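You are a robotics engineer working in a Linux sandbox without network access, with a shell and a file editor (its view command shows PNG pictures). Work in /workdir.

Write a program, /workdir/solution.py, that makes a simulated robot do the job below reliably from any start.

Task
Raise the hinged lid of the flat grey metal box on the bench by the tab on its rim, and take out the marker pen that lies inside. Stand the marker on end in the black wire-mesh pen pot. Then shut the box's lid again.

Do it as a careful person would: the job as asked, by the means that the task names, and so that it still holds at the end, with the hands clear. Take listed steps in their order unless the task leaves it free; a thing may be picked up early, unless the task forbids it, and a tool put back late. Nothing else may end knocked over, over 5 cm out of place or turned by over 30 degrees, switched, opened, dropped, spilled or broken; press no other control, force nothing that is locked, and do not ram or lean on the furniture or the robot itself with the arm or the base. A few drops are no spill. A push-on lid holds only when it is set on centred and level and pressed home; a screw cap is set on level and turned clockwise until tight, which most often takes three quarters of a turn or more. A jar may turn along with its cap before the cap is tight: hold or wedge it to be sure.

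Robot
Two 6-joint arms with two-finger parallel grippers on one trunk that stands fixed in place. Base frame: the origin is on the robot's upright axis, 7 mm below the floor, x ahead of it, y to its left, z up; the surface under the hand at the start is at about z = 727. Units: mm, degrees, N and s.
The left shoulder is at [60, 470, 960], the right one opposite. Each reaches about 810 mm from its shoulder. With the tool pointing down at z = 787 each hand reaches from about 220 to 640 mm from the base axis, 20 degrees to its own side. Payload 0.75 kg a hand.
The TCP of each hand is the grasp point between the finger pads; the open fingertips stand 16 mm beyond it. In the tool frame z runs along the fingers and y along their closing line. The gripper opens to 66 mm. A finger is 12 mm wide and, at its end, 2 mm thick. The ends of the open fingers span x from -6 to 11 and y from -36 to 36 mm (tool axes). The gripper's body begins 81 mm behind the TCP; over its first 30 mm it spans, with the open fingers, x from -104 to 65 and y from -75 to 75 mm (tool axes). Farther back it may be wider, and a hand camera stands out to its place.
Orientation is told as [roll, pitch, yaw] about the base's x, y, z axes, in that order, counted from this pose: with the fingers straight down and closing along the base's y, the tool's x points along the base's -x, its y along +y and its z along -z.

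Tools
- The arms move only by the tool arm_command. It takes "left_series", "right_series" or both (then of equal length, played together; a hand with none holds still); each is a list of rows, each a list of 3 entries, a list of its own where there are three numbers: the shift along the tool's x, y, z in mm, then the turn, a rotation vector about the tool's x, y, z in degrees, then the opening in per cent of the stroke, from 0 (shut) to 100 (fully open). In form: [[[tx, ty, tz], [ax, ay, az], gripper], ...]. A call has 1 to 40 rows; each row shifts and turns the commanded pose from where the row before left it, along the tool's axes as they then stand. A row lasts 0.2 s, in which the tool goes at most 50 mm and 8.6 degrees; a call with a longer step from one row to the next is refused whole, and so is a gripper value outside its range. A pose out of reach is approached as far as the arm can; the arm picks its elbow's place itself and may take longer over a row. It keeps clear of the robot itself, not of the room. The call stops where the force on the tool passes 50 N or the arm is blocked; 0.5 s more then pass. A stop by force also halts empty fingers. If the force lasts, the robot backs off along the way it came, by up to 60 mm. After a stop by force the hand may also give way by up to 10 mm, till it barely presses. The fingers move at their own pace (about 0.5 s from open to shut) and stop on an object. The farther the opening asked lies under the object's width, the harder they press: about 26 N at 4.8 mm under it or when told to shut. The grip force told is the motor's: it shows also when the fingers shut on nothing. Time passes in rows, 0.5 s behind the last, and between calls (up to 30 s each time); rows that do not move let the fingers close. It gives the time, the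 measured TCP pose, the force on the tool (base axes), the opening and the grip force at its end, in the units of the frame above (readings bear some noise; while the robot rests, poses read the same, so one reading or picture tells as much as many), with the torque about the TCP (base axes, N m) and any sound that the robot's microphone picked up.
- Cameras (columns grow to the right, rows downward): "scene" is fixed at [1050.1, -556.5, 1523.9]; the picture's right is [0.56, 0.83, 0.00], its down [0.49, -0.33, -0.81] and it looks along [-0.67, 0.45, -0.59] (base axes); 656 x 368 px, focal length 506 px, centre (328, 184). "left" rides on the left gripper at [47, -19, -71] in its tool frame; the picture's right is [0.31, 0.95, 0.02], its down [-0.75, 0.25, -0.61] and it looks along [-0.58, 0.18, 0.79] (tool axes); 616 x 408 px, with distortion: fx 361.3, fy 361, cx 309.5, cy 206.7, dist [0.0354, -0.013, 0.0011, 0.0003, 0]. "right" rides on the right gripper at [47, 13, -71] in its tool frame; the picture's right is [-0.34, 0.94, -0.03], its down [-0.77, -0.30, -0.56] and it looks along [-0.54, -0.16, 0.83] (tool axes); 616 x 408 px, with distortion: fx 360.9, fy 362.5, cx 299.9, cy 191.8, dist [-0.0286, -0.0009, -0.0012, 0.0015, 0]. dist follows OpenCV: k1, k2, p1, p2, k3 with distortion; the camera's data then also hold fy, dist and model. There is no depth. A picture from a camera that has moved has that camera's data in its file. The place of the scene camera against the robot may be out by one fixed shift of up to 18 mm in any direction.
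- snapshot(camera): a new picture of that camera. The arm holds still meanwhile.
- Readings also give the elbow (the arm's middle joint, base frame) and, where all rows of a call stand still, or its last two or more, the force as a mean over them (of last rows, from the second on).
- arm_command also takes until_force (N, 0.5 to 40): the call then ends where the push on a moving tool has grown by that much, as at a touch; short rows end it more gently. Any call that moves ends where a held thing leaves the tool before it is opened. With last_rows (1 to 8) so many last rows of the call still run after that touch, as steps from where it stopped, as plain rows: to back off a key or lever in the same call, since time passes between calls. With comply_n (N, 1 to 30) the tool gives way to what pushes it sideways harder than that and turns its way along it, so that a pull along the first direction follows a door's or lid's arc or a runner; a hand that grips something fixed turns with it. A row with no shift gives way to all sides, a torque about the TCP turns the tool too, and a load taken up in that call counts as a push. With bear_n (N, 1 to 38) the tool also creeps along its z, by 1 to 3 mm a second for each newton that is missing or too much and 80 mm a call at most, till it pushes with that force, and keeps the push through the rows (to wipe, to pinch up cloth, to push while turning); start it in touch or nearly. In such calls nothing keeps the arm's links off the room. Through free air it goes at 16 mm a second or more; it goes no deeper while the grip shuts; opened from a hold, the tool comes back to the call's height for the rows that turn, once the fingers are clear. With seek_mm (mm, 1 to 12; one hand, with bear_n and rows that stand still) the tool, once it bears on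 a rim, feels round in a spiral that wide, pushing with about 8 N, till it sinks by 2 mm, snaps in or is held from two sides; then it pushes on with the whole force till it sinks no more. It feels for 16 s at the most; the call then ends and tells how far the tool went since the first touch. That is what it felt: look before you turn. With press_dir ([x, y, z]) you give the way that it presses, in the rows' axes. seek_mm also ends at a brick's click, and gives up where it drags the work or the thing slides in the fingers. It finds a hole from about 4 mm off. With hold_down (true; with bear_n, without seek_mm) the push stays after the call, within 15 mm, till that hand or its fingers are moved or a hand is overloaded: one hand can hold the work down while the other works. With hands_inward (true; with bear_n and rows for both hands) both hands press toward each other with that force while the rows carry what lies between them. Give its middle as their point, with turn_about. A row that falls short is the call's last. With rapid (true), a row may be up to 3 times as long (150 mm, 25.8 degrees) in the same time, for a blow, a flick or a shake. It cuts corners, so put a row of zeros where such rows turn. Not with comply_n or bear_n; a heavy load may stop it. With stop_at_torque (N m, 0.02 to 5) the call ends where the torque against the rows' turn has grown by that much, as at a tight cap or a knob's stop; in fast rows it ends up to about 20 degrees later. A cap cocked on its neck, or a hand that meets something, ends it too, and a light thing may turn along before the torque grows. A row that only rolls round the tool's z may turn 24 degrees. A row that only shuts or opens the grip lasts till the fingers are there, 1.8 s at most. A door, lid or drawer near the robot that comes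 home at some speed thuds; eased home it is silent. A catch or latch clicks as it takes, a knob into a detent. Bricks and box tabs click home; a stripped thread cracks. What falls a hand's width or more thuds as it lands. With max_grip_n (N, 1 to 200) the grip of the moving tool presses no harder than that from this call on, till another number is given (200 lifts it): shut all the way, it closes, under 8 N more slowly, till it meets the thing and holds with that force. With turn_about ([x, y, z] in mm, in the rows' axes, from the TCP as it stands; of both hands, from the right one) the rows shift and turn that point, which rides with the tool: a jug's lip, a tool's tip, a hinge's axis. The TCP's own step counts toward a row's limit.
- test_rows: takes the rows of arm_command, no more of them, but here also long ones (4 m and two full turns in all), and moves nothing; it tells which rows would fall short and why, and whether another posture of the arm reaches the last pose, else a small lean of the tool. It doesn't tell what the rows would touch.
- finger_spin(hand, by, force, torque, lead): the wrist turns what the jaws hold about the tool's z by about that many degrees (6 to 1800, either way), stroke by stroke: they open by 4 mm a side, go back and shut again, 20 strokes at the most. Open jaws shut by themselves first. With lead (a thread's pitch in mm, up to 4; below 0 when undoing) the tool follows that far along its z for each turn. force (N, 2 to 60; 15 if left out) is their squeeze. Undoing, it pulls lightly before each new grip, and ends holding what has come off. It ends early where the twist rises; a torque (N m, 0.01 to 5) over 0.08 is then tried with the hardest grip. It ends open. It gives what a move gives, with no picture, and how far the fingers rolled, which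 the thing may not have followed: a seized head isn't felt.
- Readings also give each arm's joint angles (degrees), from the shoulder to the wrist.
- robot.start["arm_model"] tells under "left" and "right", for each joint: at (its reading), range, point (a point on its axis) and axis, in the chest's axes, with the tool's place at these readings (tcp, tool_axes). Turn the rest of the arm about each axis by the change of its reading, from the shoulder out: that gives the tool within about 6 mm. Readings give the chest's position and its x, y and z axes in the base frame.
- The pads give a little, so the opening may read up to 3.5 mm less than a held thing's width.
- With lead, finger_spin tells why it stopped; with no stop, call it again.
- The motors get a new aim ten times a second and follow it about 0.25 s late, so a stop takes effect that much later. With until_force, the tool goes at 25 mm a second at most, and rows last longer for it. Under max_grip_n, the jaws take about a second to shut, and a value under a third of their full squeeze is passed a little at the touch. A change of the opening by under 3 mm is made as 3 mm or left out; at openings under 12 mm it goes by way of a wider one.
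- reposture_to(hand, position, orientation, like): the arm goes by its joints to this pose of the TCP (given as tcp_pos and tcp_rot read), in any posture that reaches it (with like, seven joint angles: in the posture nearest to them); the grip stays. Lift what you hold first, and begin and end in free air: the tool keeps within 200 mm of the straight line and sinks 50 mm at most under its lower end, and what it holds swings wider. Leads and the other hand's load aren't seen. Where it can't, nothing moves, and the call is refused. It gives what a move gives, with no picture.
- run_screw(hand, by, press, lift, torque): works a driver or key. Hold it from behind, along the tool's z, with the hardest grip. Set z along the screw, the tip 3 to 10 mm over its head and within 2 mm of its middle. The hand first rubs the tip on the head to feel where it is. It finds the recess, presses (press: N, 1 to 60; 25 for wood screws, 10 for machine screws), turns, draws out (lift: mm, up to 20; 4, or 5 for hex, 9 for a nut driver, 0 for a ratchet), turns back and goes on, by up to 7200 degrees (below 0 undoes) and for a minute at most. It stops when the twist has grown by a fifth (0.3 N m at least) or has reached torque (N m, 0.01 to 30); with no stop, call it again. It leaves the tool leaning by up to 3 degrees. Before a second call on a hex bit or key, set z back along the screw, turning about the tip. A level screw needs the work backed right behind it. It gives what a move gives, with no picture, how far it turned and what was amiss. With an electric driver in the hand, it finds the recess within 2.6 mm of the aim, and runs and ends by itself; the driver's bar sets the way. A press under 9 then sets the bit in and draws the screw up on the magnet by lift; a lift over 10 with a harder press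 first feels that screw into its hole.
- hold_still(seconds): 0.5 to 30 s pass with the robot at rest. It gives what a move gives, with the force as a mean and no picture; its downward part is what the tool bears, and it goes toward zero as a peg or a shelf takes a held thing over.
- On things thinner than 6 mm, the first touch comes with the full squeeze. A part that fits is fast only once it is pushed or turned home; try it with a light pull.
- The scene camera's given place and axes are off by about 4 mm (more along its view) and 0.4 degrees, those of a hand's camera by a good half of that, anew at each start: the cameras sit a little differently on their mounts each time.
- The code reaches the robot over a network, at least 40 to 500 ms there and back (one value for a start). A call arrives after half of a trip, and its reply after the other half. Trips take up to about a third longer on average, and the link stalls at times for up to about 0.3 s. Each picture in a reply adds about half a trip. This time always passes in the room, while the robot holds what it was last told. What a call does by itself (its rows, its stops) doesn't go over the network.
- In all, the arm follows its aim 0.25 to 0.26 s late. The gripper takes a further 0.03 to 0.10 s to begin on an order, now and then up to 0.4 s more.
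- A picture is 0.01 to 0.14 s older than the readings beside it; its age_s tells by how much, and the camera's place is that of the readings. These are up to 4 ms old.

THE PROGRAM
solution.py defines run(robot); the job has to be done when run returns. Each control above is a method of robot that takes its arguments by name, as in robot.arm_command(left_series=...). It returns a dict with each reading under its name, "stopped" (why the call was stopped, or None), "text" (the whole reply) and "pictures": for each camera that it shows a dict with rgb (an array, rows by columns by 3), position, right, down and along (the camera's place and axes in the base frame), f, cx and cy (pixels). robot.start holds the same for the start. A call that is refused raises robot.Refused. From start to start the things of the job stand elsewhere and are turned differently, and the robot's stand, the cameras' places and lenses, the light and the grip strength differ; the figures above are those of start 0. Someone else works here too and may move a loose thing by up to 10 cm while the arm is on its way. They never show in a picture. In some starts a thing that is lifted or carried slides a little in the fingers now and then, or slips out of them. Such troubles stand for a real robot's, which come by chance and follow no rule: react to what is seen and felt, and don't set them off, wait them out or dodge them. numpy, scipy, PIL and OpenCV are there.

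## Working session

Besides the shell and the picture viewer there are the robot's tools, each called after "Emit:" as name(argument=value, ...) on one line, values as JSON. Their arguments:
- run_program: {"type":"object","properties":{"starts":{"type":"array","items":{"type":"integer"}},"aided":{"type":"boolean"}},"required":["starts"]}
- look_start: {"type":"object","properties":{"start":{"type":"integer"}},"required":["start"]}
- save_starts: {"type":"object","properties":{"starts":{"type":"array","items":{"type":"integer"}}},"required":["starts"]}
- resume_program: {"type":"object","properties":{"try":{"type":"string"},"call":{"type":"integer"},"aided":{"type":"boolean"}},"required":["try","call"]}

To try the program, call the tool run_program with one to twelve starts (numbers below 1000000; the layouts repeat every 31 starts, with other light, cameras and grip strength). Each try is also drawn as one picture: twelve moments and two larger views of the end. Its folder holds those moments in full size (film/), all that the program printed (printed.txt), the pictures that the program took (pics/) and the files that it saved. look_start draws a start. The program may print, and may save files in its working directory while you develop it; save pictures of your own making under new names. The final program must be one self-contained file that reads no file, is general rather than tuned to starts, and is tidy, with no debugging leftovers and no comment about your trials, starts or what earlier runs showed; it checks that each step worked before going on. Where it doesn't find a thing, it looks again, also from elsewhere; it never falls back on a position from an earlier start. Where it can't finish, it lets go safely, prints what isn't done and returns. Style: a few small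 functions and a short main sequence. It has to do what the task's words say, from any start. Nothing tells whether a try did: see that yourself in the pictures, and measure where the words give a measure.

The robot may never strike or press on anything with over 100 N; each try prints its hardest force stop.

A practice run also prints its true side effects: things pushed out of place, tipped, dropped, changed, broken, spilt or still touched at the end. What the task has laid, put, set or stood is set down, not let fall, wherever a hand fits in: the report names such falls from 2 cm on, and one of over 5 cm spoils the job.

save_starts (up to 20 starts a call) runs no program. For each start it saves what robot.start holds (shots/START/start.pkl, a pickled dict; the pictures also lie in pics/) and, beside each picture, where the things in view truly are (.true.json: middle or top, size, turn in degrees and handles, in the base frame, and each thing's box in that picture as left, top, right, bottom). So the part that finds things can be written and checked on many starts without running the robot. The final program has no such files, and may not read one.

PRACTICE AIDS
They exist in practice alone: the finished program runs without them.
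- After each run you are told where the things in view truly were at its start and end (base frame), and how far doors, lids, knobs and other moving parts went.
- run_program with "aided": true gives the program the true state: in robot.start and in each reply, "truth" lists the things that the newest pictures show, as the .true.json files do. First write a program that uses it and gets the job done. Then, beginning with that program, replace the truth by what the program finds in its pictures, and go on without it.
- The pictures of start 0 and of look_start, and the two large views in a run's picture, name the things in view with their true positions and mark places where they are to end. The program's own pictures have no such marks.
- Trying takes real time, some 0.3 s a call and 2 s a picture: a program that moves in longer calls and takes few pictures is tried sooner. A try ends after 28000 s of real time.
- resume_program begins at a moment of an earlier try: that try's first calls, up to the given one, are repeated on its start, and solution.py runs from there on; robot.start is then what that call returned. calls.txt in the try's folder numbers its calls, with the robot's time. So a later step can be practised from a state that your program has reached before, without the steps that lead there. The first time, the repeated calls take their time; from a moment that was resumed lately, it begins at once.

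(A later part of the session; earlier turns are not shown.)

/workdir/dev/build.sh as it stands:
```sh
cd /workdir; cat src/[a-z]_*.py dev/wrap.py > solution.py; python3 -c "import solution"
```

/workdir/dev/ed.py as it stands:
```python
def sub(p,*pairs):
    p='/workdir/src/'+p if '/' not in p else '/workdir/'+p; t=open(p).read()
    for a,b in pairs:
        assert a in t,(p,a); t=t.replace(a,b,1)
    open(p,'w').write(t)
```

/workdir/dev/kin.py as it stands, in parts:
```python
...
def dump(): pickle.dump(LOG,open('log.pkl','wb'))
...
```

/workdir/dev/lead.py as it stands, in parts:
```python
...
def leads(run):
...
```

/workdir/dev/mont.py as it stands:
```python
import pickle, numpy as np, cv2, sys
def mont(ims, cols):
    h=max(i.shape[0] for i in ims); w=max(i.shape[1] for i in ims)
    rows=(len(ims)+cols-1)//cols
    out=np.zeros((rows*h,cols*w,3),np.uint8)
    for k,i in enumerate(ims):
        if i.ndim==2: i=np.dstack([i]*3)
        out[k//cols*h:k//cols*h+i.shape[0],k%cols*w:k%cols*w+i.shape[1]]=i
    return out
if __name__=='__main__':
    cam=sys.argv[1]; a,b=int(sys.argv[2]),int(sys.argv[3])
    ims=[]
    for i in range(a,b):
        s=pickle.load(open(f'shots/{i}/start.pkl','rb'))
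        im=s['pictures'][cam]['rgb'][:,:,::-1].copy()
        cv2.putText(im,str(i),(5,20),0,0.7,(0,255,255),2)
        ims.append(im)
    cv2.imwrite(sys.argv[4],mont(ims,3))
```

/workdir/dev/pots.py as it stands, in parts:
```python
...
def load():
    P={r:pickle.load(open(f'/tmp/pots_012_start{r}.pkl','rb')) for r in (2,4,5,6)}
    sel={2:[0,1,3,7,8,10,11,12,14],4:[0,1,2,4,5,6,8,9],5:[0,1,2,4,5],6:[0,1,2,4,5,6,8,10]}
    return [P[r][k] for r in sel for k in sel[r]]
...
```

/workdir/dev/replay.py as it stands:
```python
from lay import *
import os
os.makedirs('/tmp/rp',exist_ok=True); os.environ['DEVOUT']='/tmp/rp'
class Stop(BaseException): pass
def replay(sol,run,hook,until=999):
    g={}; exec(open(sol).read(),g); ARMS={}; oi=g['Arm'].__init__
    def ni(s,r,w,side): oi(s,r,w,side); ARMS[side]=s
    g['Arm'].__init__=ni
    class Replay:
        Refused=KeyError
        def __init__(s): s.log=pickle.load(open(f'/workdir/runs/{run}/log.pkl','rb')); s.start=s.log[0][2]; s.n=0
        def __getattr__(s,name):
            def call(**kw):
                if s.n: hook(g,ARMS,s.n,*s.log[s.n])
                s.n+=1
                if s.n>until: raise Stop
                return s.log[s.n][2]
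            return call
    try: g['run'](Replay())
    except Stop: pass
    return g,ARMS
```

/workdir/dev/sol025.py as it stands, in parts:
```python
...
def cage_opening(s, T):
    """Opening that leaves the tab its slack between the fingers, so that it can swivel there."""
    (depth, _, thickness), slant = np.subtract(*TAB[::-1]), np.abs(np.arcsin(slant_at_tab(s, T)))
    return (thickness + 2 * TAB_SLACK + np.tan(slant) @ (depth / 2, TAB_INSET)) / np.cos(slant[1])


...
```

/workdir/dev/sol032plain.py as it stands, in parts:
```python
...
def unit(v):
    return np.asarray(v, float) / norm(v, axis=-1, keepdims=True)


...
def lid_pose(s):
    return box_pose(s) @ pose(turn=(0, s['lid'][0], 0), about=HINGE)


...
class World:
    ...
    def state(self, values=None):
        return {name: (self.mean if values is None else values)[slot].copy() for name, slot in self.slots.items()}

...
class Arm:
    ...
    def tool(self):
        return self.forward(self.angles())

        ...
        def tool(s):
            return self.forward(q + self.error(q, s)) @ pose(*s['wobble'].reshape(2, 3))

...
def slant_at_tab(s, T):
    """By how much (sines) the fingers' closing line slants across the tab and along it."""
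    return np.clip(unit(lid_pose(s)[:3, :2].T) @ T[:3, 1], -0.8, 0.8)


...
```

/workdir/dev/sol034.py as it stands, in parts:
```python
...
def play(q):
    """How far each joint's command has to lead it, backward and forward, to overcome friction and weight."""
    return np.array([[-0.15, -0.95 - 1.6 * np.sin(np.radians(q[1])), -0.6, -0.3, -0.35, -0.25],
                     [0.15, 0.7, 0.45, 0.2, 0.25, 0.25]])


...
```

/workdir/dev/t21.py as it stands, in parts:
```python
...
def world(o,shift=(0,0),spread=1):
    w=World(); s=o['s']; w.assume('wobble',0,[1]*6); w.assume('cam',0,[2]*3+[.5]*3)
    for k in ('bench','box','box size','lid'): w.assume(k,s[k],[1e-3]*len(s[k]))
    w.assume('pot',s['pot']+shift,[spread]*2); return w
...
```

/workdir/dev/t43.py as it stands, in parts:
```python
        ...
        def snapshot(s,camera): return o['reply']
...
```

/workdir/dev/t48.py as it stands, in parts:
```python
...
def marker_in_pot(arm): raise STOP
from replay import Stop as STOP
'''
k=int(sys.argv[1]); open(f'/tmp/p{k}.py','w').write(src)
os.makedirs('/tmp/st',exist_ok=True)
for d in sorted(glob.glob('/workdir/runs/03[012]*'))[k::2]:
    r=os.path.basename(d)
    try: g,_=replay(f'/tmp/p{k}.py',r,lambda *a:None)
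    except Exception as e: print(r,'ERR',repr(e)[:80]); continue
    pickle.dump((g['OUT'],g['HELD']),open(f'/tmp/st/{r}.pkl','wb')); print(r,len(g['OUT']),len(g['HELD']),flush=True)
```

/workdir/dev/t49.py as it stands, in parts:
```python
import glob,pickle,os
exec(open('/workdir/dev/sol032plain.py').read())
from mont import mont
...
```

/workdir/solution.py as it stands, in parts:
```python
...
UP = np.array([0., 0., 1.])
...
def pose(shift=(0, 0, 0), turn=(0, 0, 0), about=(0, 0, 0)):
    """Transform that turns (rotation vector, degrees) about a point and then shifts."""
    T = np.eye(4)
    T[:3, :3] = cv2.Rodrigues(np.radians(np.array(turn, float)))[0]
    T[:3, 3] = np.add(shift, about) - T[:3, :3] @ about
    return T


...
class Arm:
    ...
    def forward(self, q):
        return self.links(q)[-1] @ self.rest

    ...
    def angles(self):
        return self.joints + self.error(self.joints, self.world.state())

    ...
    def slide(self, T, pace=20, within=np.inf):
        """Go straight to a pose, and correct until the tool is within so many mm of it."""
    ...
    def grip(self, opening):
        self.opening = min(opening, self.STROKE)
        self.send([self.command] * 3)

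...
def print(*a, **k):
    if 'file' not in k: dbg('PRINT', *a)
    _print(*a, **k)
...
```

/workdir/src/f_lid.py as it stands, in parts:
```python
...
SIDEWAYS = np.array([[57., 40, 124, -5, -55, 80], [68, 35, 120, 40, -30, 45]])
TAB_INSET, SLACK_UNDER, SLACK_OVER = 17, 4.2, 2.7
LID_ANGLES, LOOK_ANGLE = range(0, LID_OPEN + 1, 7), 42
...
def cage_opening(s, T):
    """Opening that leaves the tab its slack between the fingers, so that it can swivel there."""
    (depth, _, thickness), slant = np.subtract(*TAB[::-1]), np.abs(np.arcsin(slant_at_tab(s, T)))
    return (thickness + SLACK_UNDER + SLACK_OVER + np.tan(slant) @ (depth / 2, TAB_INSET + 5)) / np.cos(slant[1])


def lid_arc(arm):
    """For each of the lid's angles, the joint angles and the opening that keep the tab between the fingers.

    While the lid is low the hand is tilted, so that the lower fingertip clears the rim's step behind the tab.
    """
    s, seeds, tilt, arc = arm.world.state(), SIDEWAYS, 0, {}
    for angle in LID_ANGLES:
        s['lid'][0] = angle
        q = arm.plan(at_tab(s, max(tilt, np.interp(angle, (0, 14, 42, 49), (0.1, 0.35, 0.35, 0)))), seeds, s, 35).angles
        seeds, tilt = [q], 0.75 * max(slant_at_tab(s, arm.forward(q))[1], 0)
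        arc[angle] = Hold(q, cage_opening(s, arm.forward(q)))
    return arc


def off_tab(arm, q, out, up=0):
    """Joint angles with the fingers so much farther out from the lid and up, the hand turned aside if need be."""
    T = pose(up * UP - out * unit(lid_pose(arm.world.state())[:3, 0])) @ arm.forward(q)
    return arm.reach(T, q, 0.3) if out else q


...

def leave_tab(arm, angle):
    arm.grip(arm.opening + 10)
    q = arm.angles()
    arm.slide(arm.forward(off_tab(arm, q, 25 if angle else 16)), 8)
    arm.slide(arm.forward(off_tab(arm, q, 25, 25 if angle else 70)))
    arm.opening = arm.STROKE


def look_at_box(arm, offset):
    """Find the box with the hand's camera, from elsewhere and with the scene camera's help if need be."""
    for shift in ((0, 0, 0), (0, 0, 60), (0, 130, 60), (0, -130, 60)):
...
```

View /workdir/view/a.png

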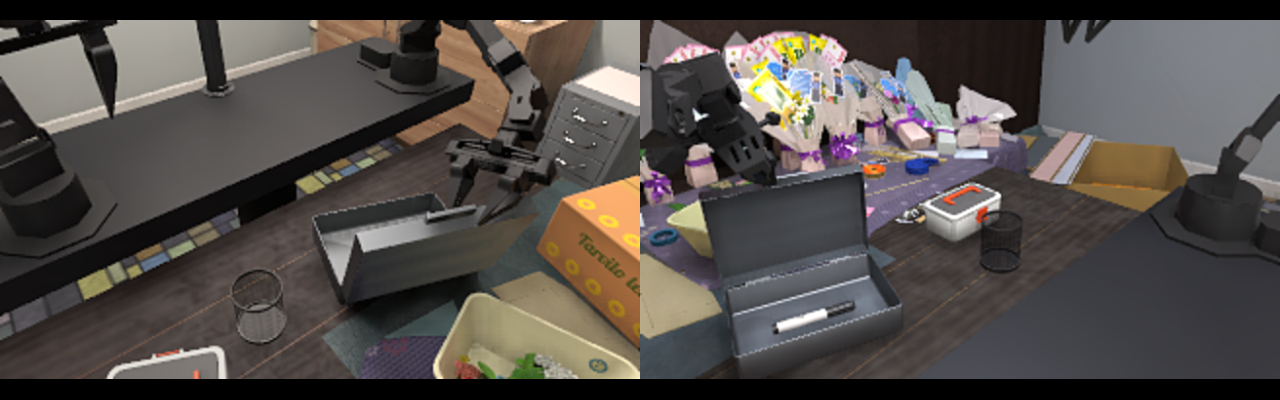

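```bash
cd /workdir && cat > dev/mkreplay.py <<'E'
import pickle,sys,numpy as np
plans={}
for spec in sys.argv[1:]:
    run,ranges=spec.split(':'); log=pickle.load(open(f'/workdir/runs/{run}/log.pkl','rb'))
    R=[n for r in ranges.split(',') for n in range(int(r.split('-')[0]),int(r.split('-')[1])+1)]
    plans[round(log[0][2]['pictures']['scene']['position'][0])]=[(n,name,kw,n in R) for n,(name,kw,r) in enumerate(log[:max(R)+1]) if name=='arm_command']
open('/workdir/solution.py','w').write('PLANS=%r\n'%plans+'''
def run(robot):
    out=[]
    for n,name,kw,look in PLANS[round(robot.start['pictures']['scene']['position'][0])]:
        r=robot.arm_command(**kw)
        if look:
            for t in robot.snapshot(camera='scene').get('truth',[]):
                if t['name']=='cash box lid': out.append('%d:%.0f@%.0f,%.0f'%(n,t['now'],*t['pivot'][:2]))
    print(*out)
''')
E
grep -n "SWING\|bite" runs/034_start148/dbg.txt; grep -v "^CORR\|T marker" runs/034_start148/dbg.txt | tail -36 | cut -c1-110 | head -22; python3 dev/mkreplay.py 034_start148:12-31,72-84 034_start150:12-30
```

```text
37:SWING 3 3 2 2 2 2 5 4 7 7 3 7 10 14 17
101:CORR bite+2.8
120:SWING 3 4 4 4 5 5 6 -4 -0 -2 -2 1 2 1 -1
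66 195.6 left 25 p [608.2, 106.4, 1002.1] q [24, 41, 53, 44, 55, 97] F [-25, 11, -3] w 43.9 0.1
67 FIT 25 box 0.73 ok [725.2] [462.2, 124.3, -17.5] [0.999] [105.0]
68 199.1 left 4 p [603.4, 105.3, 961.3] q [24, 43, 56, 46, 53, 94] F [6, -2, 6] w 43.9 0.1
69 200.3 left 2 p [601.7, 106.8, 957.5] q [24, 43, 57, 45, 53, 94] F [28, -12, -2] w 43.9 0.0
70 201.4 left 2 p [601.8, 106.6, 965.7] q [24, 42, 57, 45, 53, 94] F [20, -7, -2] w 43.9 0.0
71 FIT 26 box 0.74 ok [725.3] [462.2, 124.4, -17.6] [0.999] [105.0]
72 204.9 left 4 p [599.5, 109.0, 952.0] q [24, 44, 56, 45, 55, 93] F [-24, 10, 0] w 44.3 0.7
73 206.0 left 2 p [599.2, 109.2, 952.2] q [24, 44, 56, 45, 55, 94] F [12, -5, -2] w 44.3 1.5
74 207.1 left 2 p [598.9, 109.3, 953.2] q [24, 43, 56, 44, 55, 94] F [29, -12, 0] w 43.9 0.1
75 209.6 left 3 p [599.1, 109.3, 957.3] q [24, 43, 56, 44, 55, 94] F [28, -10, 1] w 25.9 0.7
76 211.3 left 5 p [607.1, 108.9, 953.8] q [23, 44, 55, 46, 54, 92] F [-19, 8, 7] w 26.6 3.0
77 213.6 left 4 p [586.6, 115.5, 960.7] q [25, 42, 53, 36, 61, 88] F [3, 0, -7] w 25.9 0.7
78 215.7 left 7 p [559.1, 116.3, 964.5] q [34, 34, 62, 6, 55, 102] F [25, -14, 4] w 19.1 0.5
79 217.3 left 4 p [535.9, 122.6, 962.8] q [37, 26, 78, -4, 42, 109] F [19, -14, 2] w 19.1 0.5
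80 218.8 left 4 p [515.4, 130.3, 959.6] q [38, 20, 91, -10, 28, 113] F [17, -11, 0] w 19.1 0.1
81 220.3 left 4 p [494.1, 138.3, 954.2] q [39, 15, 104, -15, 14, 115] F [15, -11, -2] w 19.1 0.1
82 221.8 left 4 p [476.5, 146.2, 946.6] q [38, 12, 114, -17, -1, 114] F [11, -10, -3] w 19.1 0.2
83 223.2 left 4 p [459.2, 153.8, 935.4] q [36, 12, 122, -21, -16, 111] F [11, -8, -2] w 22.3 0.5
84 224.7 left 4 p [443.1, 159.2, 911.8] q [34, 14, 128, -24, -28, 105] F [3, -3, 6] w 22.3 1.0
85 226.0 left 3 p [429.7, 162.2, 902.8] q [34, 14, 130, -28, -31, 102] F [8, -7, -4] w 26.6 0.6
   T cash box lid (35.9, [559.0, 92.0, 781.0])
86 FIT 27 box 0.69 ok [724.9] [463.2, 123.8, -17.4] [0.999] [39.3]
```

Emit:
run_program(starts=[148,150], aided=true)

```text
start 148: the program crashed; ended at 0 s after 0 calls; force stops 0; side effects: none; picture: runs/035_start148/film.png
truly, at the start (base frame, mm): cash box lid middle [431.0, 131.0, 802.0], turned to -0.0 degrees (shut 0.0, open 105.0); pen pot top [363.0, -229.0, 731.0], turned 18.0 degrees; pen pot middle [363.0, -229.0, 776.0], turned 18.0 degrees; orange clasp middle [468.0, -290.0, 770.0], turned to -0.0 degrees (shut 0.0, open 80.0); orange carrying handle middle [534.0, -289.0, 797.0], turned to -0.0 degrees (shut 0.0, open 95.0); craft case lid middle [523.0, -289.0, 786.0], turned to -0.0 degrees (shut 0.0, open 112.0); cash box middle [435.0, 130.0, 753.0], turned -102.0 degrees; craft case middle [521.0, -289.0, 753.0], turned -90.0 degrees; card trimming middle [616.0, -212.0, 729.0], turned 71.0 degrees; beige film offcut middle [607.0, -238.0, 727.0], its own corners [[597.0, -225.0, 727.0], [603.0, -254.0, 727.0], [616.0, -251.0, 727.0], [610.0, -222.0, 727.0]], 100% lying open; card trimming middle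 [633.0, -199.0, 729.0], turned 36.0 degrees
truly, at the end (base frame, mm): cash box lid middle [431.0, 131.0, 802.0], turned to -0.0 degrees (shut 0.0, open 105.0); pen pot top [363.0, -229.0, 731.0], turned 18.0 degrees; pen pot middle [363.0, -229.0, 776.0], turned 18.0 degrees; orange clasp middle [468.0, -290.0, 770.0], turned to -0.0 degrees (shut 0.0, open 80.0); orange carrying handle middle [534.0, -289.0, 797.0], turned to -0.0 degrees (shut 0.0, open 95.0); craft case lid middle [523.0, -289.0, 786.0], turned to -0.0 degrees (shut 0.0, open 112.0); cash box middle [435.0, 130.0, 753.0], turned -102.0 degrees; craft case middle [521.0, -289.0, 753.0], turned -90.0 degrees; card trimming middle [616.0, -212.0, 729.0], turned 71.0 degrees; beige film offcut middle [607.0, -238.0, 727.0], its own corners [[597.0, -225.0, 727.0], [603.0, -254.0, 727.0], [616.0, -251.0, 727.0], [610.0, -222.0, 727.0]], 100% lying open; card trimming middle [633.0, -199.0, 729.0], turned 36.0 degrees
truly, parts that move: cash box lid turns from 0 (shut) to 105 (open) degrees: -0 at the start, -0 to -0 on the way, -0 at the end; orange clasp turns from 0 (shut) to 80 (open) degrees: -0 at the start, -0 to -0 on the way, -0 at the end; orange carrying handle turns from 0 (shut) to 95 (open) degrees: -0 at the start, -0 to -0 on the way, -0 at the end; craft case lid turns from 0 (shut) to 112 (open) degrees: -0 at the start, -0 to -0 on the way, -0 at the end
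                                                                                                                                                                                                                                                                                                                                                                                                                                                                                                                                                                                                                                                                                                                                                                                                                                                                                                                                                                                                                                                                                                                                                                                                                                                                                                                                                                                                                                                                                                                                                                                                                                                                                                                                                                                                                                                                                                                                                                                                                                                                                                                                                                                                                                                                                                                                                                                                                                                                                                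                                                             ^^
NameError: name 'np' is not defined

start 150: the program crashed; ended at 0 s after 0 calls; force stops 0; side effects: none; picture: runs/035_start150/film.png
truly, at the start (base frame, mm): cash box lid middle [411.0, -30.0, 788.0], turned to -0.0 degrees (shut 0.0, open 105.0); pen pot top [303.0, -194.0, 720.0], turned 100.0 degrees; pen pot middle [303.0, -194.0, 765.0], turned 100.0 degrees; cash box middle [414.0, -31.0, 742.0], turned -101.0 degrees; orange clasp middle [360.0, -466.0, 759.0], turned to -0.0 degrees (shut 0.0, open 80.0)
truly, at the end (base frame, mm): cash box lid middle [411.0, -30.0, 788.0], turned to -0.0 degrees (shut 0.0, open 105.0); pen pot top [303.0, -194.0, 720.0], turned 100.0 degrees; pen pot middle [303.0, -194.0, 765.0], turned 100.0 degrees; cash box middle [414.0, -31.0, 742.0], turned -101.0 degrees; orange clasp middle [360.0, -466.0, 759.0], turned to -0.0 degrees (shut 0.0, open 80.0)
truly, parts that move: cash box lid turns from 0 (shut) to 105 (open) degrees: -0 at the start, -0 to -0 on the way, -0 at the end; orange clasp turns from 0 (shut) to 80 (open) degrees: -0 at the start, -0 to -0 on the way, -0 at the end
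                                                                                                                                                                                                                                                                                                                                                                                                                                                                                                                                                                                                                                                                                                                                                                                                                                                                                                                                                                                                                                                                                                                                                                                                                                                                                                                                                                                                                                                                                                                                                                                                                                                                                                                                                                                                                                                                                                                                                                                                                                                                                                                                                                                                                                                                                                                                                                                                                                                                                                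                                                             ^^
NameError: name 'np' is not defined
```

```bash
cd /workdir && sed -i "s/write('PLANS/write('import numpy as np\\\\nPLANS/" dev/mkreplay.py && python3 dev/mkreplay.py 034_start148:12-31,68-86 034_start150:12-30 && python3 -c "import solution"; cat dev/lead.py | head -40; cat dev/lay.py | head -20
```

```text
# command joints minus measured joints per call: lead.py run first last
from lay import *
g=lib(); globals().update(g)
def leads(run):
    log=pickle.load(open(f'/workdir/runs/{run}/log.pkl','rb'))
    class R: start=log[0][2]
    w=World(); A={s:Arm(R,w,s) for s in ('left','right')}
    for n,(name,kw,r) in enumerate(log):
        if name=='reposture_to':
            a=A[kw['hand']]; a.note(r); a.command=a.forward(a.joints)
        if name!='arm_command': continue
        side='left' if 'left_series' in kw else 'right'; a=A[side]; q0=a.joints
        for sh,tu,_ in kw[side+'_series']: a.command=a.command@pose(sh,tu)
        a.note(r)
        if r['stopped'] or 'out of reach' in r['text']: a.command=a.forward(a.joints); continue
        q=a.joints.copy()
        for _ in range(8): q+=np.linalg.lstsq(a.jacobian(q),change(a.forward(q),a.command),rcond=1e-4)[0]
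        yield n,side,a.joints,a.joints-q0,q-a.joints,r
if __name__=='__main__':
    for n,side,q,dq,l,r in leads(sys.argv[1]):
        if int(sys.argv[2])<=n<=int(sys.argv[3]): print(n,side[0],q.round(1),dq.round(1),l.round(1))
import sys,pickle,json,glob,time,numpy as np
np.set_printoptions(suppress=True,linewidth=220,precision=2)
def lib(pattern='/workdir/src/[a-z]_*.py'):
    g={}
    exec(compile(''.join(open(f).read() for f in sorted(glob.glob(pattern))),'lib','exec'),g); return g
class Rob:
    def __init__(s,i): s.start=pickle.load(open(f'/workdir/shots/{i}/start.pkl','rb'))
def truth(i):
    s={}
    for cam in ('scene','left','right'):
      for x in json.load(open(f'/workdir/shots/{i}/pics/000_{cam}.true.json'))['things']:
        if x['name']=='cash box': s.update({'box':np.array([*x['centre'][:2],x['yaw']+90]),'bench':np.array(x['foot_top_z'][:1]),'box size':np.array([x['size'][0]/250])})
        if x['name']=='pen pot' and 'centre' in x: s['pot']=np.array(x['centre'][:2])
    s['lid']=np.array([0.]); return s

def setup(g,i,lid=0):
    r=Rob(i); w=g['World'](); t=truth(i); t['bite']=np.zeros(1); t['lid'][0]=lid
    for k,v in t.items(): w.assume(k,v,[1e-3]*len(v))
    L,R=g['Arm'](r,w,'left'),g['Arm'](r,w,'right'); L.partner,R.partner=R,L; L.joints=L.HOME.copy(); R.joints=R.HOME.copy(); return w,L,R
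```

Emit:
run_program(starts=[148,150], aided=true)

```text
start 148: the program ran to its end; ended at 183 s after 103 calls; force stops 0; side effects: cash box lid is still touched; picture: runs/036_start148/film.png
truly, at the start (base frame, mm): cash box lid middle [431.0, 131.0, 802.0], turned to -0.0 degrees (shut 0.0, open 105.0); pen pot top [363.0, -229.0, 731.0], turned 18.0 degrees; pen pot middle [363.0, -229.0, 776.0], turned 18.0 degrees; orange clasp middle [468.0, -290.0, 770.0], turned to -0.0 degrees (shut 0.0, open 80.0); orange carrying handle middle [534.0, -289.0, 797.0], turned to -0.0 degrees (shut 0.0, open 95.0); craft case lid middle [523.0, -289.0, 786.0], turned to -0.0 degrees (shut 0.0, open 112.0); cash box middle [435.0, 130.0, 753.0], turned -102.0 degrees; craft case middle [521.0, -289.0, 753.0], turned -90.0 degrees; card trimming middle [616.0, -212.0, 729.0], turned 71.0 degrees; beige film offcut middle [607.0, -238.0, 727.0], its own corners [[597.0, -225.0, 727.0], [603.0, -254.0, 727.0], [616.0, -251.0, 727.0], [610.0, -222.0, 727.0]], 100% lying open; card trimming middle [633.0, -199.0, 729.0], turned 36.0 degrees
truly, at the end (base frame, mm): cash box lid middle [502.0, 111.0, 851.0], turned to 36.3 degrees (shut 0.0, open 105.0); marker pen middle [362.0, -226.0, 798.0], turned 175.0 degrees; pen pot top [364.0, -229.0, 731.0], turned 18.0 degrees; cash box middle [477.0, 119.0, 753.0], turned -107.0 degrees; coral blossom sprig middle [731.0, 56.0, 765.0], turned -11.0 degrees; white blossom sprig middle [752.0, 131.0, 764.0], turned 58.0 degrees; cream flower tub middle [761.0, 100.0, 772.0], turned -66.0 degrees; torn carton flap middle [687.0, 357.0, 728.0], turned -85.0 degrees; piece of cardboard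 middle [749.0, 289.0, 728.0], turned -85.0 degrees; lobed leaf sprig middle [780.0, 47.0, 802.0], turned -13.0 degrees; short foliage bunch middle [781.0, 142.0, 742.0], turned -66.0 degrees; long foliage bunch middle [772.0, 74.0, 747.0], turned -66.0 degrees; lilac blossom sprig middle [798.0, 124.0, 778.0], turned -56.0 degrees; pen pot middle [364.0, -229.0, 776.0], turned 18.0 degrees; orange clasp middle [468.0, -290.0, 770.0], turned to -0.0 degrees (shut 0.0, open 80.0); orange carrying handle middle [534.0, -289.0, 797.0], turned to -0.0 degrees (shut 0.0, open 95.0)
truly, parts that move: cash box lid turns from 0 (shut) to 105 (open) degrees: -0 at the start, -0 to 105 on the way, 36.3 at the end; orange clasp turns from 0 (shut) to 80 (open) degrees: -0 at the start, -0 to -0 on the way, -0 at the end; orange carrying handle turns from 0 (shut) to 95 (open) degrees: -0 at the start, -0 to -0 on the way, -0 at the end; craft case lid turns from 0 (shut) to 112 (open) degrees: -0 at the start, -0 to -0 on the way, -0 at the end
12:-0@519,112 13:6@519,112 14:13@520,111 15:19@522,111 16:25@523,111 17:31@525,110 18:38@526,109 20:41@533,107 21:48@533,107 22:55@534,106 23:63@534,106 24:69@535,106 25:77@535,106 26:84@535,106 27:91@535,106 28:98@535,106 29:101@535,106 30:105@535,106 31:105@535,106 68:105@535,106 69:105@535,106 70:105@535,106 72:105@535,106 73:105@535,106 74:105@535,106 75:105@539,106 76:105@541,105 77:104@538,106 78:95@538,106 79:88@538,106 80:81@538,106 81:73@538,106 82:66@538,106 83:59@539,105 84:41@560,94 85:36@560,94

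start 150: the program ran to its end; ended at 65 s after 42 calls; force stops 0; side effects: the hand isn't clear of cash box lid; picture: runs/036_start150/film.png
truly, at the start (base frame, mm): cash box lid middle [411.0, -30.0, 788.0], turned to -0.0 degrees (shut 0.0, open 105.0); pen pot top [303.0, -194.0, 720.0], turned 100.0 degrees; pen pot middle [303.0, -194.0, 765.0], turned 100.0 degrees; cash box middle [414.0, -31.0, 742.0], turned -101.0 degrees; orange clasp middle [360.0, -466.0, 759.0], turned to -0.0 degrees (shut 0.0, open 80.0)
truly, at the end (base frame, mm): cash box lid middle [550.0, -63.0, 846.0], turned to 105.0 degrees (shut 0.0, open 105.0); marker pen middle [428.0, -36.0, 729.0], turned -102.0 degrees; pen pot top [303.0, -194.0, 720.0], turned 100.0 degrees; coral blossom sprig middle [692.0, -112.0, 755.0], turned -22.0 degrees; cash box middle [428.0, -36.0, 742.0], turned -102.0 degrees; lobed leaf sprig middle [738.0, -131.0, 791.0], turned -24.0 degrees; white blossom sprig middle [727.0, -43.0, 754.0], turned 46.0 degrees; cream flower tub middle [730.0, -75.0, 761.0], turned -77.0 degrees; long foliage bunch middle [735.0, -103.0, 736.0], turned -77.0 degrees; jasmine sprig middle [770.0, -107.0, 782.0], turned 14.0 degrees; lilac blossom sprig middle [770.0, -59.0, 767.0], turned -67.0 degrees; short foliage bunch middle [757.0, -37.0, 732.0], turned -77.0 degrees; piece of cardboard middle [754.0, 113.0, 717.0], turned -96.0 degrees; pen pot middle [303.0, -194.0, 765.0], turned 100.0 degrees; short skewer middle [786.0, -196.0, 718.0], turned -169.0 degrees; short skewer middle [791.0, -213.0, 718.0], turned -164.0 degrees
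truly, parts that move: cash box lid turns from 0 (shut) to 105 (open) degrees: -0 at the start, -0 to 105 on the way, 105 at the end; orange clasp turns from 0 (shut) to 80 (open) degrees: -0 at the start, -0 to -0 on the way, -0 at the end; orange carrying handle turns from 0 (shut) to 95 (open) degrees: -0 at the start, -0 to -0 on the way, -0 at the end; craft case lid turns from 0 (shut) to 112 (open) degrees: -0 at the start, -0 to -0 on the way, -0 at the end
12:-0@495,-47 13:6@495,-47 14:12@496,-48 15:19@498,-49 16:25@499,-50 17:32@500,-50 18:38@501,-51 20:44@506,-53 21:49@509,-54 22:56@509,-54 23:63@509,-54 24:70@509,-54 25:78@509,-54 26:85@509,-54 27:92@509,-54 28:103@509,-54 29:105@509,-54 30:105@509,-54
```

```bash
cd /workdir/dev && cat > t51.py <<'E'
from lead import *
for run,R in (('034_start148',[*range(12,29),*range(76,92)]),('034_start150',range(17,23))):
    print(run)
    for n,side,q,dq,l,r in leads(run):
        if n in R: print(n,'q1 %.1f'%q[1],'dq',dq[:3].round(1),'lead',l[:3].round(1),'play %.1f'%play(q)[0,1],'wrist',q[3:5].round(0),l[3:].round(1))
E
python3 t51.py
```

```text
034_start148
12 q1 41.8 dq [-1.7  0.1 -2.5] lead [-0.5  0.2 -0.4] play -2.0 wrist [-25. -78.] [-0.3  0.2 -0.1]
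13 q1 34.8 dq [ 1.  -6.9  2.2] lead [-0.2 -1.1  0.4] play -1.9 wrist [-23. -74.] [ 0.  -0.1 -0.3]
14 q1 25.5 dq [ 1.6 -9.3  0.3] lead [-0.2 -1.3  0.4] play -1.6 wrist [-21. -60.] [ 0.2 -0.1 -0.4]
15 q1 19.6 dq [ 0.5 -5.9 -0.6] lead [ 0.3 -1.1 -0.5] play -1.5 wrist [-21. -53.] [ 1.  -0.1 -0.8]
16 q1 14.9 dq [ 0.8 -4.8 -1.4] lead [ 0.3 -1.  -0.6] play -1.4 wrist [-19. -45.] [ 0.9 -0.2 -0.9]
17 q1 11.7 dq [ 0.6 -3.2 -2.4] lead [ 0.2 -1.3 -0.7] play -1.3 wrist [-18. -38.] [ 0.6  0.2 -0.7]
18 q1 9.2 dq [ 0.3 -2.4 -3.3] lead [-0.  -1.2 -0.6] play -1.2 wrist [-17. -31.] [ 0.5  0.1 -0.5]
20 q1 8.8 dq [-1.  -0.4 -2.1] lead [-0.3 -1.  -0.7] play -1.2 wrist [-15. -29.] [ 0.5  0.2 -0.6]
21 q1 7.1 dq [ 0.8 -1.7 -5.4] lead [-0.  -1.1 -0.9] play -1.1 wrist [-11. -17.] [ 0.7  0.2 -1. ]
22 q1 7.0 dq [ 0.2 -0.1 -7.7] lead [ 0.  -0.6 -0.7] play -1.1 wrist [-11.  -4.] [ 3.4  0.  -3.6]
23 q1 9.1 dq [-0.4  2.1 -9.1] lead [-0.2  1.  -0.6] play -1.2 wrist [-2.  9.] [-2.6  0.1  2.5]
24 q1 13.2 dq [ -1.    4.1 -10.2] lead [-0.2  1.1 -0.9] play -1.3 wrist [-1. 23.] [-0.9  0.2  0.7]
25 q1 18.4 dq [ -1.4   5.2 -12.2] lead [-0.4  1.4 -0.6] play -1.5 wrist [ 2. 35.] [-0.6  0.2 -0.1]
26 q1 24.8 dq [ -2.2   6.4 -12.8] lead [-0.6  2.  -0.2] play -1.6 wrist [ 8. 47.] [-1.1  0.3  0.3]
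27 q1 32.1 dq [ -3.7   7.3 -13.1] lead [-0.7  2.1  0.1] play -1.8 wrist [17. 59.] [-1.3  0.4 -0.2]
28 q1 40.1 dq [ -5.8   8.  -10.9] lead [-0.7  2.1  0.4] play -2.0 wrist [34. 67.] [-1.8  0.4 -0.2]
76 q1 44.3 dq [-0.5  1.5 -1.3] lead [ 1.3  0.9 -4.5] play -2.1 wrist [46. 54.] [-3.7  3.2  6.1]
77 q1 42.3 dq [ 1.6 -2.  -1.8] lead [ 1.5 -1.1 -7.5] play -2.0 wrist [35. 61.] [-2.5  5.   5.3]
78 q1 34.4 dq [ 9.1 -7.9  8.8] lead [ 1.5 -0.8 -7.3] play -1.9 wrist [ 5. 55.] [-0.9  6.7  2.4]
79 q1 26.4 dq [ 3.2 -7.9 15.6] lead [ 1.5 -1.4 -6.3] play -1.7 wrist [-4. 42.] [-0.3  6.7  1.3]
80 q1 20.2 dq [ 1.3 -6.3 13.6] lead [ 1.8 -2.2 -5.2] play -1.5 wrist [-10.  28.] [0.1 6.5 0.6]
81 q1 15.3 dq [ 0.3 -4.9 12.3] lead [ 1.8 -2.7 -4.4] play -1.4 wrist [-15.  14.] [ 2.1  6.3 -1.1]
82 q1 12.5 dq [-0.9 -2.8 10.1] lead [ 1.7 -3.6 -3.4] play -1.3 wrist [-17.  -1.] [ 7.9  6.5 -6.7]
83 q1 11.9 dq [-1.5 -0.6  8.3] lead [ 2.  -4.3 -2.8] play -1.3 wrist [-21. -16.] [-5.1  6.7  6.9]
84 q1 14.5 dq [-1.7  2.7  5.8] lead [ 2.  -3.8 -1.9] play -1.4 wrist [-24. -29.] [-2.4  6.6  4.5]
85 q1 14.6 dq [-0.5  0.   2.4] lead [ 2.2 -5.5 -1.7] play -1.4 wrist [-28. -31.] [-2.   6.4  4.6]
87 q1 17.6 dq [-1.3  3.1  2.9] lead [ 2.3 -5.  -1. ] play -1.4 wrist [-31. -37.] [-1.9  6.5  5.1]
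88 q1 20.7 dq [-1.2  3.1  2. ] lead [ 2.5 -5.6 -0.2] play -1.5 wrist [-32. -44.] [-1.   6.2  4.5]
89 q1 24.7 dq [-1.1  4.   1.5] lead [ 2.5 -6.1  0.3] play -1.6 wrist [-34. -50.] [-0.4  6.1  4.4]
90 q1 29.8 dq [-1.5  5.1  0.2] lead [ 2.9 -6.5  1. ] play -1.7 wrist [-36. -56.] [0.8 5.6 3.9]
91 q1 38.1 dq [-1.8  8.2 -1.1] lead [ 2.8 -6.6  1.1] play -1.9 wrist [-36. -69.] [1.9 4.9 3.1]
034_start150
17 q1 28.2 dq [-0.9 -2.2 -2.3] lead [-0.5 -1.3 -0.3] play -1.7 wrist [  0. -25.] [ 0.1 -0.4  0.2]
18 q1 27.1 dq [-1.3 -1.2 -3. ] lead [-0.3 -1.4 -0.3] play -1.7 wrist [ -1. -19.] [ 1.1 -0.5 -1. ]
20 q1 27.0 dq [-1.  -0.  -1.9] lead [-0.6  0.2 -0.2] play -1.7 wrist [  3. -20.] [ 0.1 -0.6  0.2]
21 q1 26.2 dq [-1.3 -0.8 -4.2] lead [-0.4 -1.4 -0.6] play -1.7 wrist [  5. -10.] [ 0.5 -0.3 -0.6]
22 q1 26.4 dq [-1.8  0.1 -6. ] lead [-0.3  0.8 -0.7] play -1.7 wrist [ 7. -1.] [ 1.5  0.  -1.4]
```

```bash
cd /workdir/dev && cat > t52.py <<'E'
import sys,glob,os,pickle
from replay import *
src=open('/workdir/dev/sol032plain.py').read()+'''
from replay import Stop as STOP
OUT=[]; KEEP=[]
_sw=swing_lid
def swing_lid(arm,angles):
    KEEP.append((arm.world.mean.copy(),arm.world.cov.copy(),arm.world.slots,arm.joints.copy(),arm.partner.joints.copy()))
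    d=arm.drive; k=[0]
    def dr(*a):
        d(*a); k[0]+=7; s=arm.world.state(); s['lid'][0]=k[0]-3; T=arm.tool()
        OUT.append((k[0],slant_at_tab(s,T),T[:3,2]@unit(lid_pose(s)[:3,:3]),arm.width))
        if k[0]==49: raise STOP
    arm.drive=dr; _sw(arm,angles)
'''
k=int(sys.argv[1]); open(f'/tmp/p{k}.py','w').write(src)
os.makedirs('/tmp/tl',exist_ok=True)
for d in sorted(glob.glob('/workdir/runs/03[0124]*'))[k::2]:
    r=os.path.basename(d)
    try: g,A=replay(f'/tmp/p{k}.py',r,lambda *a:None)
    except Exception as e: print(r,'ERR',repr(e)[:80]); continue
    log=A['left'].robot.log; P=[(t['now'],np.array(t['pivot'])) for _,_,x in log for t in x.get('truth',[]) if t['name']=='cash box lid']
    mid=[p for a,p in P if 20<a<60][0]; end=[p for a,p in P if a>100][0]
    st={k_:v for k_,v in log[0][2].items()}
    for p in st['pictures'].values(): p['rgb']=None
    pickle.dump((g['OUT'],g['KEEP'],np.linalg.norm(mid-P[0][1]),np.linalg.norm(end-P[0][1]),st),open(f'/tmp/tl/{r}.pkl','wb'))
E
export OMP_NUM_THREADS=1 OPENBLAS_NUM_THREADS=1; (python3 t52.py 0 > /tmp/o0 2>&1 & python3 t52.py 1 > /tmp/o1 2>&1; wait); cat /tmp/o0 /tmp/o1; python3 - <<'E'
import glob,pickle,os
L=[(pickle.load(open(f,'rb')),os.path.basename(f)[:-4].replace('start','')) for f in glob.glob('/tmp/tl/*.pkl')]
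for (O,K,m,e,_),r in sorted(L,key=lambda x:x[0][2]):
    print(r,'drift %.0f %.0f'%(m,e),'tilt',*['%.2f'%O[i][1][1] for i in (1,3,5)],'lag',*['%.2f'%O[i][1][0] for i in (1,3,5)],'zn',*['%.2f'%O[i][2][2] for i in (1,3,5)])
E
```

```text
031_124 drift 0 1 tilt 0.35 0.34 0.34 lag -0.02 0.15 0.33 zn -0.27 -0.13 0.02
031_134 drift 0 0 tilt 0.35 0.35 0.34 lag -0.02 0.16 0.33 zn -0.28 -0.14 -0.01
032_142 drift 0 2 tilt 0.35 0.35 0.35 lag -0.02 0.15 0.33 zn -0.28 -0.15 -0.02
031_133 drift 0 0 tilt 0.35 0.34 0.34 lag -0.01 0.15 0.33 zn -0.27 -0.14 0.01
032_134 drift 0 0 tilt 0.34 0.34 0.34 lag -0.02 0.16 0.33 zn -0.28 -0.14 -0.01
030_50 drift 0 0 tilt 0.33 0.33 0.34 lag -0.02 0.15 0.31 zn -0.26 -0.12 0.04
034_147 drift 0 0 tilt 0.33 0.34 0.34 lag -0.01 0.15 0.32 zn -0.25 -0.12 0.03
031_136 drift 0 0 tilt 0.36 0.34 0.34 lag -0.02 0.15 0.32 zn -0.28 -0.15 -0.03
031_131 drift 0 0 tilt 0.33 0.34 0.34 lag -0.01 0.16 0.33 zn -0.27 -0.15 0.00
030_42 drift 0 5 tilt 0.33 0.34 0.35 lag -0.01 0.15 0.32 zn -0.26 -0.14 0.01
032_139 drift 0 0 tilt 0.33 0.34 0.34 lag -0.01 0.15 0.33 zn -0.26 -0.13 0.04
032_136 drift 0 0 tilt 0.35 0.35 0.34 lag -0.01 0.15 0.32 zn -0.27 -0.15 -0.03
032_143 drift 0 0 tilt 0.33 0.35 0.35 lag -0.01 0.15 0.32 zn -0.25 -0.13 0.05
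034_142 drift 0 1 tilt 0.35 0.35 0.35 lag -0.02 0.15 0.32 zn -0.28 -0.15 -0.02
032_131 drift 0 0 tilt 0.33 0.35 0.35 lag -0.01 0.16 0.33 zn -0.27 -0.15 -0.00
034_152 drift 0 1 tilt 0.35 0.34 0.34 lag -0.02 0.16 0.32 zn -0.26 -0.13 -0.01
034_144 drift 0 2 tilt 0.34 0.34 0.34 lag -0.02 0.15 0.33 zn -0.26 -0.12 0.05
034_146 drift 0 0 tilt 0.49 0.34 0.33 lag -0.00 0.15 0.33 zn -0.40 -0.16 -0.00
034_149 drift 0 0 tilt 0.33 0.34 0.34 lag -0.01 0.15 0.32 zn -0.26 -0.14 0.02
034_154 drift 1 6 tilt 0.34 0.34 0.35 lag -0.03 0.15 0.32 zn -0.26 -0.10 0.09
031_126 drift 1 3 tilt 0.35 0.34 0.34 lag -0.02 0.15 0.33 zn -0.27 -0.13 0.00
031_125 drift 1 6 tilt 0.34 0.35 0.34 lag -0.01 0.16 0.33 zn -0.27 -0.15 -0.00
030_76 drift 1 5 tilt 0.35 0.34 0.35 lag -0.02 0.15 0.32 zn -0.29 -0.15 -0.00
034_153 drift 1 1 tilt 0.34 0.34 0.34 lag -0.01 0.15 0.32 zn -0.25 -0.11 0.07
034_151 drift 1 1 tilt 0.35 0.34 0.34 lag -0.02 0.15 0.33 zn -0.27 -0.13 0.03
030_53 drift 1 1 tilt 0.53 0.34 0.34 lag 0.00 0.15 0.33 zn -0.44 -0.17 -0.01
031_132 drift 1 1 tilt 0.34 0.34 0.34 lag -0.01 0.15 0.33 zn -0.25 -0.10 0.09
031_137 drift 1 7 tilt 0.34 0.34 0.34 lag -0.01 0.15 0.32 zn -0.25 -0.11 0.06
032_141 drift 2 2 tilt 0.51 0.34 0.34 lag -0.00 0.15 0.32 zn -0.43 -0.17 -0.03
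031_129 drift 2 2 tilt 0.35 0.34 0.34 lag -0.01 0.16 0.33 zn -0.27 -0.12 0.02
030_28 drift 4 12 tilt 0.35 0.35 0.34 lag -0.02 0.15 0.32 zn -0.27 -0.14 -0.00
030_79 drift 4 4 tilt 0.48 0.34 0.34 lag -0.00 0.15 0.33 zn -0.40 -0.16 -0.02
034_148 drift 4 29 tilt 0.33 0.33 0.34 lag -0.02 0.14 0.32 zn -0.25 -0.10 0.08
032_140 drift 4 8 tilt 0.33 0.34 0.34 lag -0.02 0.15 0.32 zn -0.26 -0.11 0.05
034_150 drift 5 16 tilt 0.34 0.35 0.35 lag -0.01 0.15 0.32 zn -0.26 -0.13 0.03
034_145 drift 8 14 tilt 0.35 0.34 0.35 lag -0.01 0.15 0.33 zn -0.28 -0.15 -0.00
```

```bash
cd /workdir/dev && python3 - <<'E'
import pickle,cv2,numpy as np
from mont import mont
ims=[]
for r in '034_start148 034_start150 034_start145 032_start140 030_start28 034_start147 034_start149 034_start152 032_start143 032_start139'.split():
    log=pickle.load(open(f'../runs/{r}/log.pkl','rb'))
    P=[(n,t['now'],t['pivot']) for n,(_,_,x) in enumerate(log) for t in x.get('truth',[]) if t['name']=='cash box lid']
    n=[n for n,a,p in P if 20<a<60 and log[n][0]=='snapshot'][0]
    print(r,*['%.0f:%.0f'%(a,np.linalg.norm(np.subtract(p,P[0][2]))) for k,a,p in P if n-8<k<n+11])
    im=np.ascontiguousarray(log[n][2]['pictures']['left']['rgb'][20:330,200:420,::-1]); im=cv2.resize(im,None,fx=1.5,fy=1.5); cv2.putText(im,r[9:],(5,450),0,1,(0,255,255),2); ims.append(im)
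cv2.imwrite('../view/a.png',mont(ims,5))
E
```

```text
034_start148 -0:0 6:0 12:1 19:3 25:4 30:7 37:8 37:8 42:14 48:16 55:16 62:16 64:29 72:29 79:29 86:29 93:29 91:29
034_start150 -0:0 6:0 12:1 19:4 25:5 32:6 38:7 38:7 44:13 49:16 56:16 64:16 70:16 78:16 85:16 92:16 103:16 105:16
034_start145 -0:0 5:0 12:3 18:4 24:8 31:8 38:9 38:9 44:11 50:11 56:12 64:12 71:14 78:14 86:14 93:14 101:14 102:14
032_start140 -0:0 6:0 12:1 18:4 25:4 30:6 37:8 37:8 43:8 50:8 57:8 64:8 71:8 78:8 85:8 92:8 103:8 104:8
030_start28 -0:1 4:3 11:4 18:4 26:4 32:5 39:8 39:8 46:12 52:12 60:12 68:12 76:12 83:12 90:12 97:12 104:12 105:12
034_start147 -0:0 6:0 13:0 20:0 27:0 34:0 41:0 41:0 47:0 53:0 62:0 69:0 77:0 85:0 93:0 100:0 105:0 105:0
034_start149 -0:0 6:0 12:0 19:0 26:0 32:0 40:0 40:0 47:0 53:0 61:0 68:0 75:0 83:0 90:0 98:0 105:0 105:0
034_start152 -0:0 5:0 12:0 19:0 26:0 33:0 41:1 41:1 48:1 54:1 62:1 70:1 78:1 86:1 92:1 100:1 105:1 105:1
032_start143 -0:0 7:0 13:0 19:0 26:0 32:0 40:0 40:0 47:0 53:0 62:0 68:0 76:0 84:0 91:0 98:0 105:0 105:0
032_start139 -0:0 7:0 14:0 21:0 27:0 34:0 42:0 42:0 47:0 54:0 60:0 68:0 76:0 84:0 92:0 98:0 105:0 105:0
```

View /workdir/view/a.png

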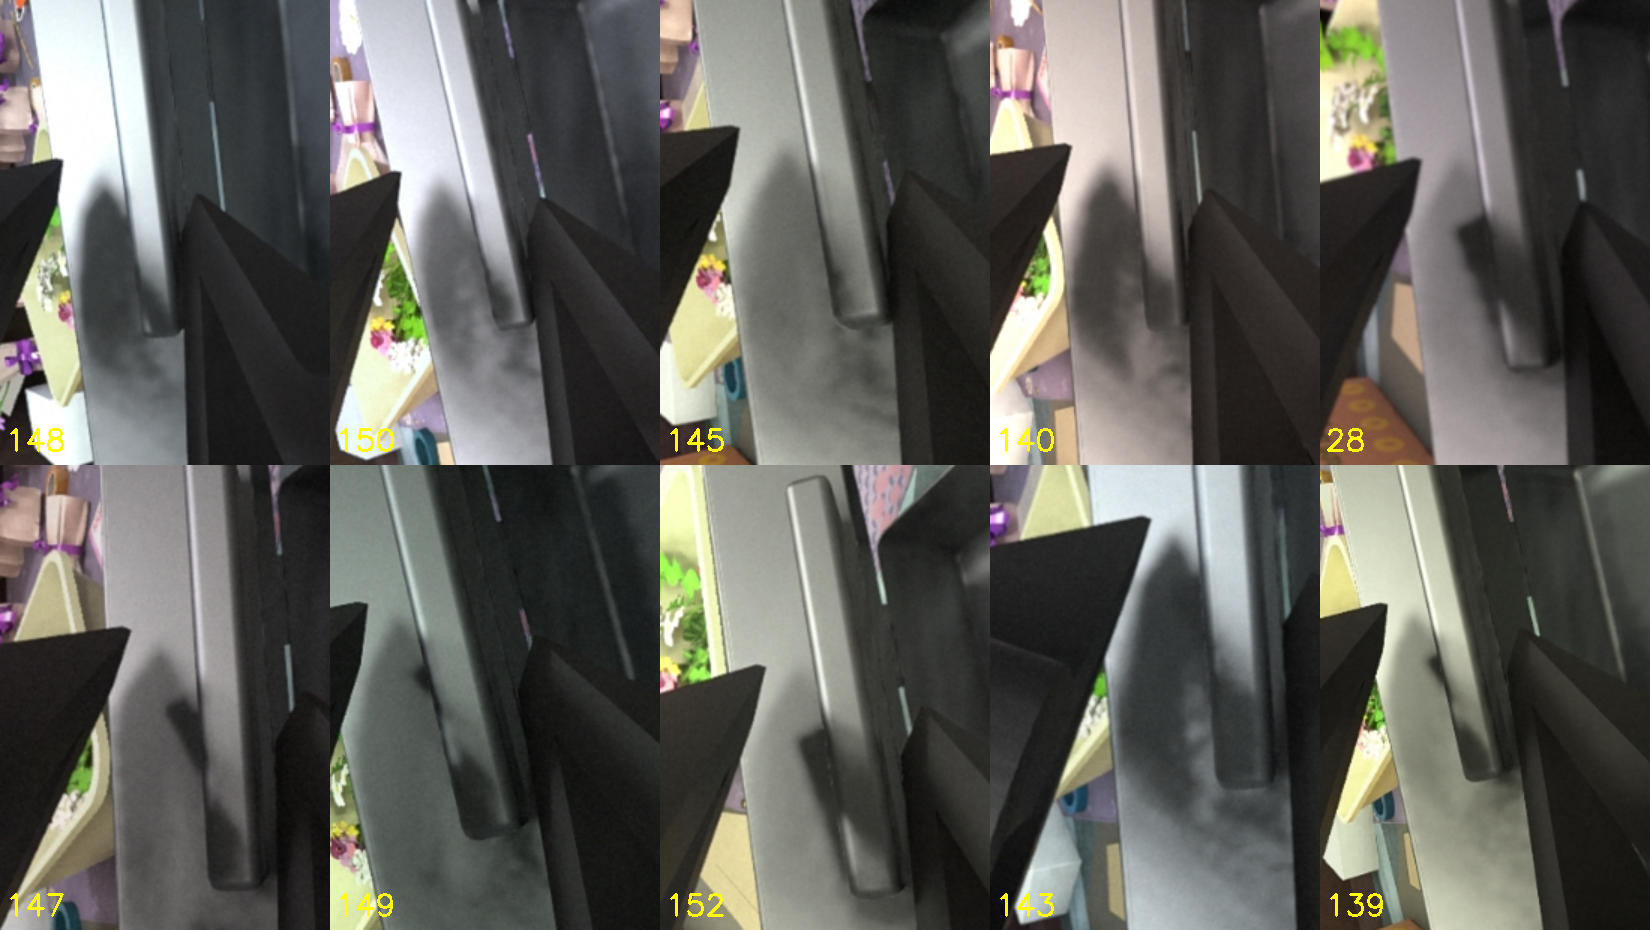

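```bash
cd /workdir/dev && python3 - <<'E'
from ed import sub
sub('f_lid.py',("SLACK_OVER = 17, 4.2, 2.7","SLACK_OVER = 24, 4.2, 2.7"),("(depth / 2, TAB_INSET + 5)","(depth / 2, TAB_INSET)"),
("(0.1, 0.35, 0.35, 0)","(0.1, 0.38, 0.38, 0)"),
("""def leave_tab(arm, angle):
    arm.grip(arm.opening + 10)
    q = arm.angles()
    arm.slide(arm.forward(off_tab(arm, q, 25 if angle else 16)), 8)
    arm.slide(arm.forward(off_tab(arm, q, 25, 25 if angle else 70)))
""","""def leave_tab(arm, angle):
    \"\"\"From the open lid the hand draws back along its fingers, since the stretched arm lifts poorly.\"\"\"
    arm.grip(arm.opening + 10)
    q = arm.angles()
    if angle:
        arm.slide(pose(15 * UP) @ arm.forward(q) @ pose((0, 0, -60)), 8)
    else:
        arm.slide(arm.forward(off_tab(arm, q, 16)), 8)
        arm.slide(arm.forward(off_tab(arm, q, 25, 70)))
"""))
E
cat > swing.py <<'E'
# true lid angle and box drift for each left-arm call in which the lid or box moved
import pickle,sys,glob,os,numpy as np
for d in sorted(glob.glob('/workdir/runs/'+sys.argv[1])):
    log=pickle.load(open(d+'/log.pkl','rb')); out=[]; last=None
    for n,(name,kw,x) in enumerate(log):
        for t in x.get('truth',[]):
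            if t['name']=='cash box lid':
                a,p=t['now'],np.array(t['pivot'])
                if last and (abs(a-last[0])>.5 or np.linalg.norm(p-last[1])>1.5):
                    m=np.linalg.norm(p-last[1]); out.append('%.0f'%a+('(+%.0f)'%m if m>1.5 else '')+('P' if x['left_finger_force']>6 else ''))
                last=a,p
    print(os.path.basename(d)[9:]+':',*out)
E
sh build.sh; cat >> ../solution.py <<'E'
def move_marker(arm, helper): pass
E
```

```text
(no output)
```

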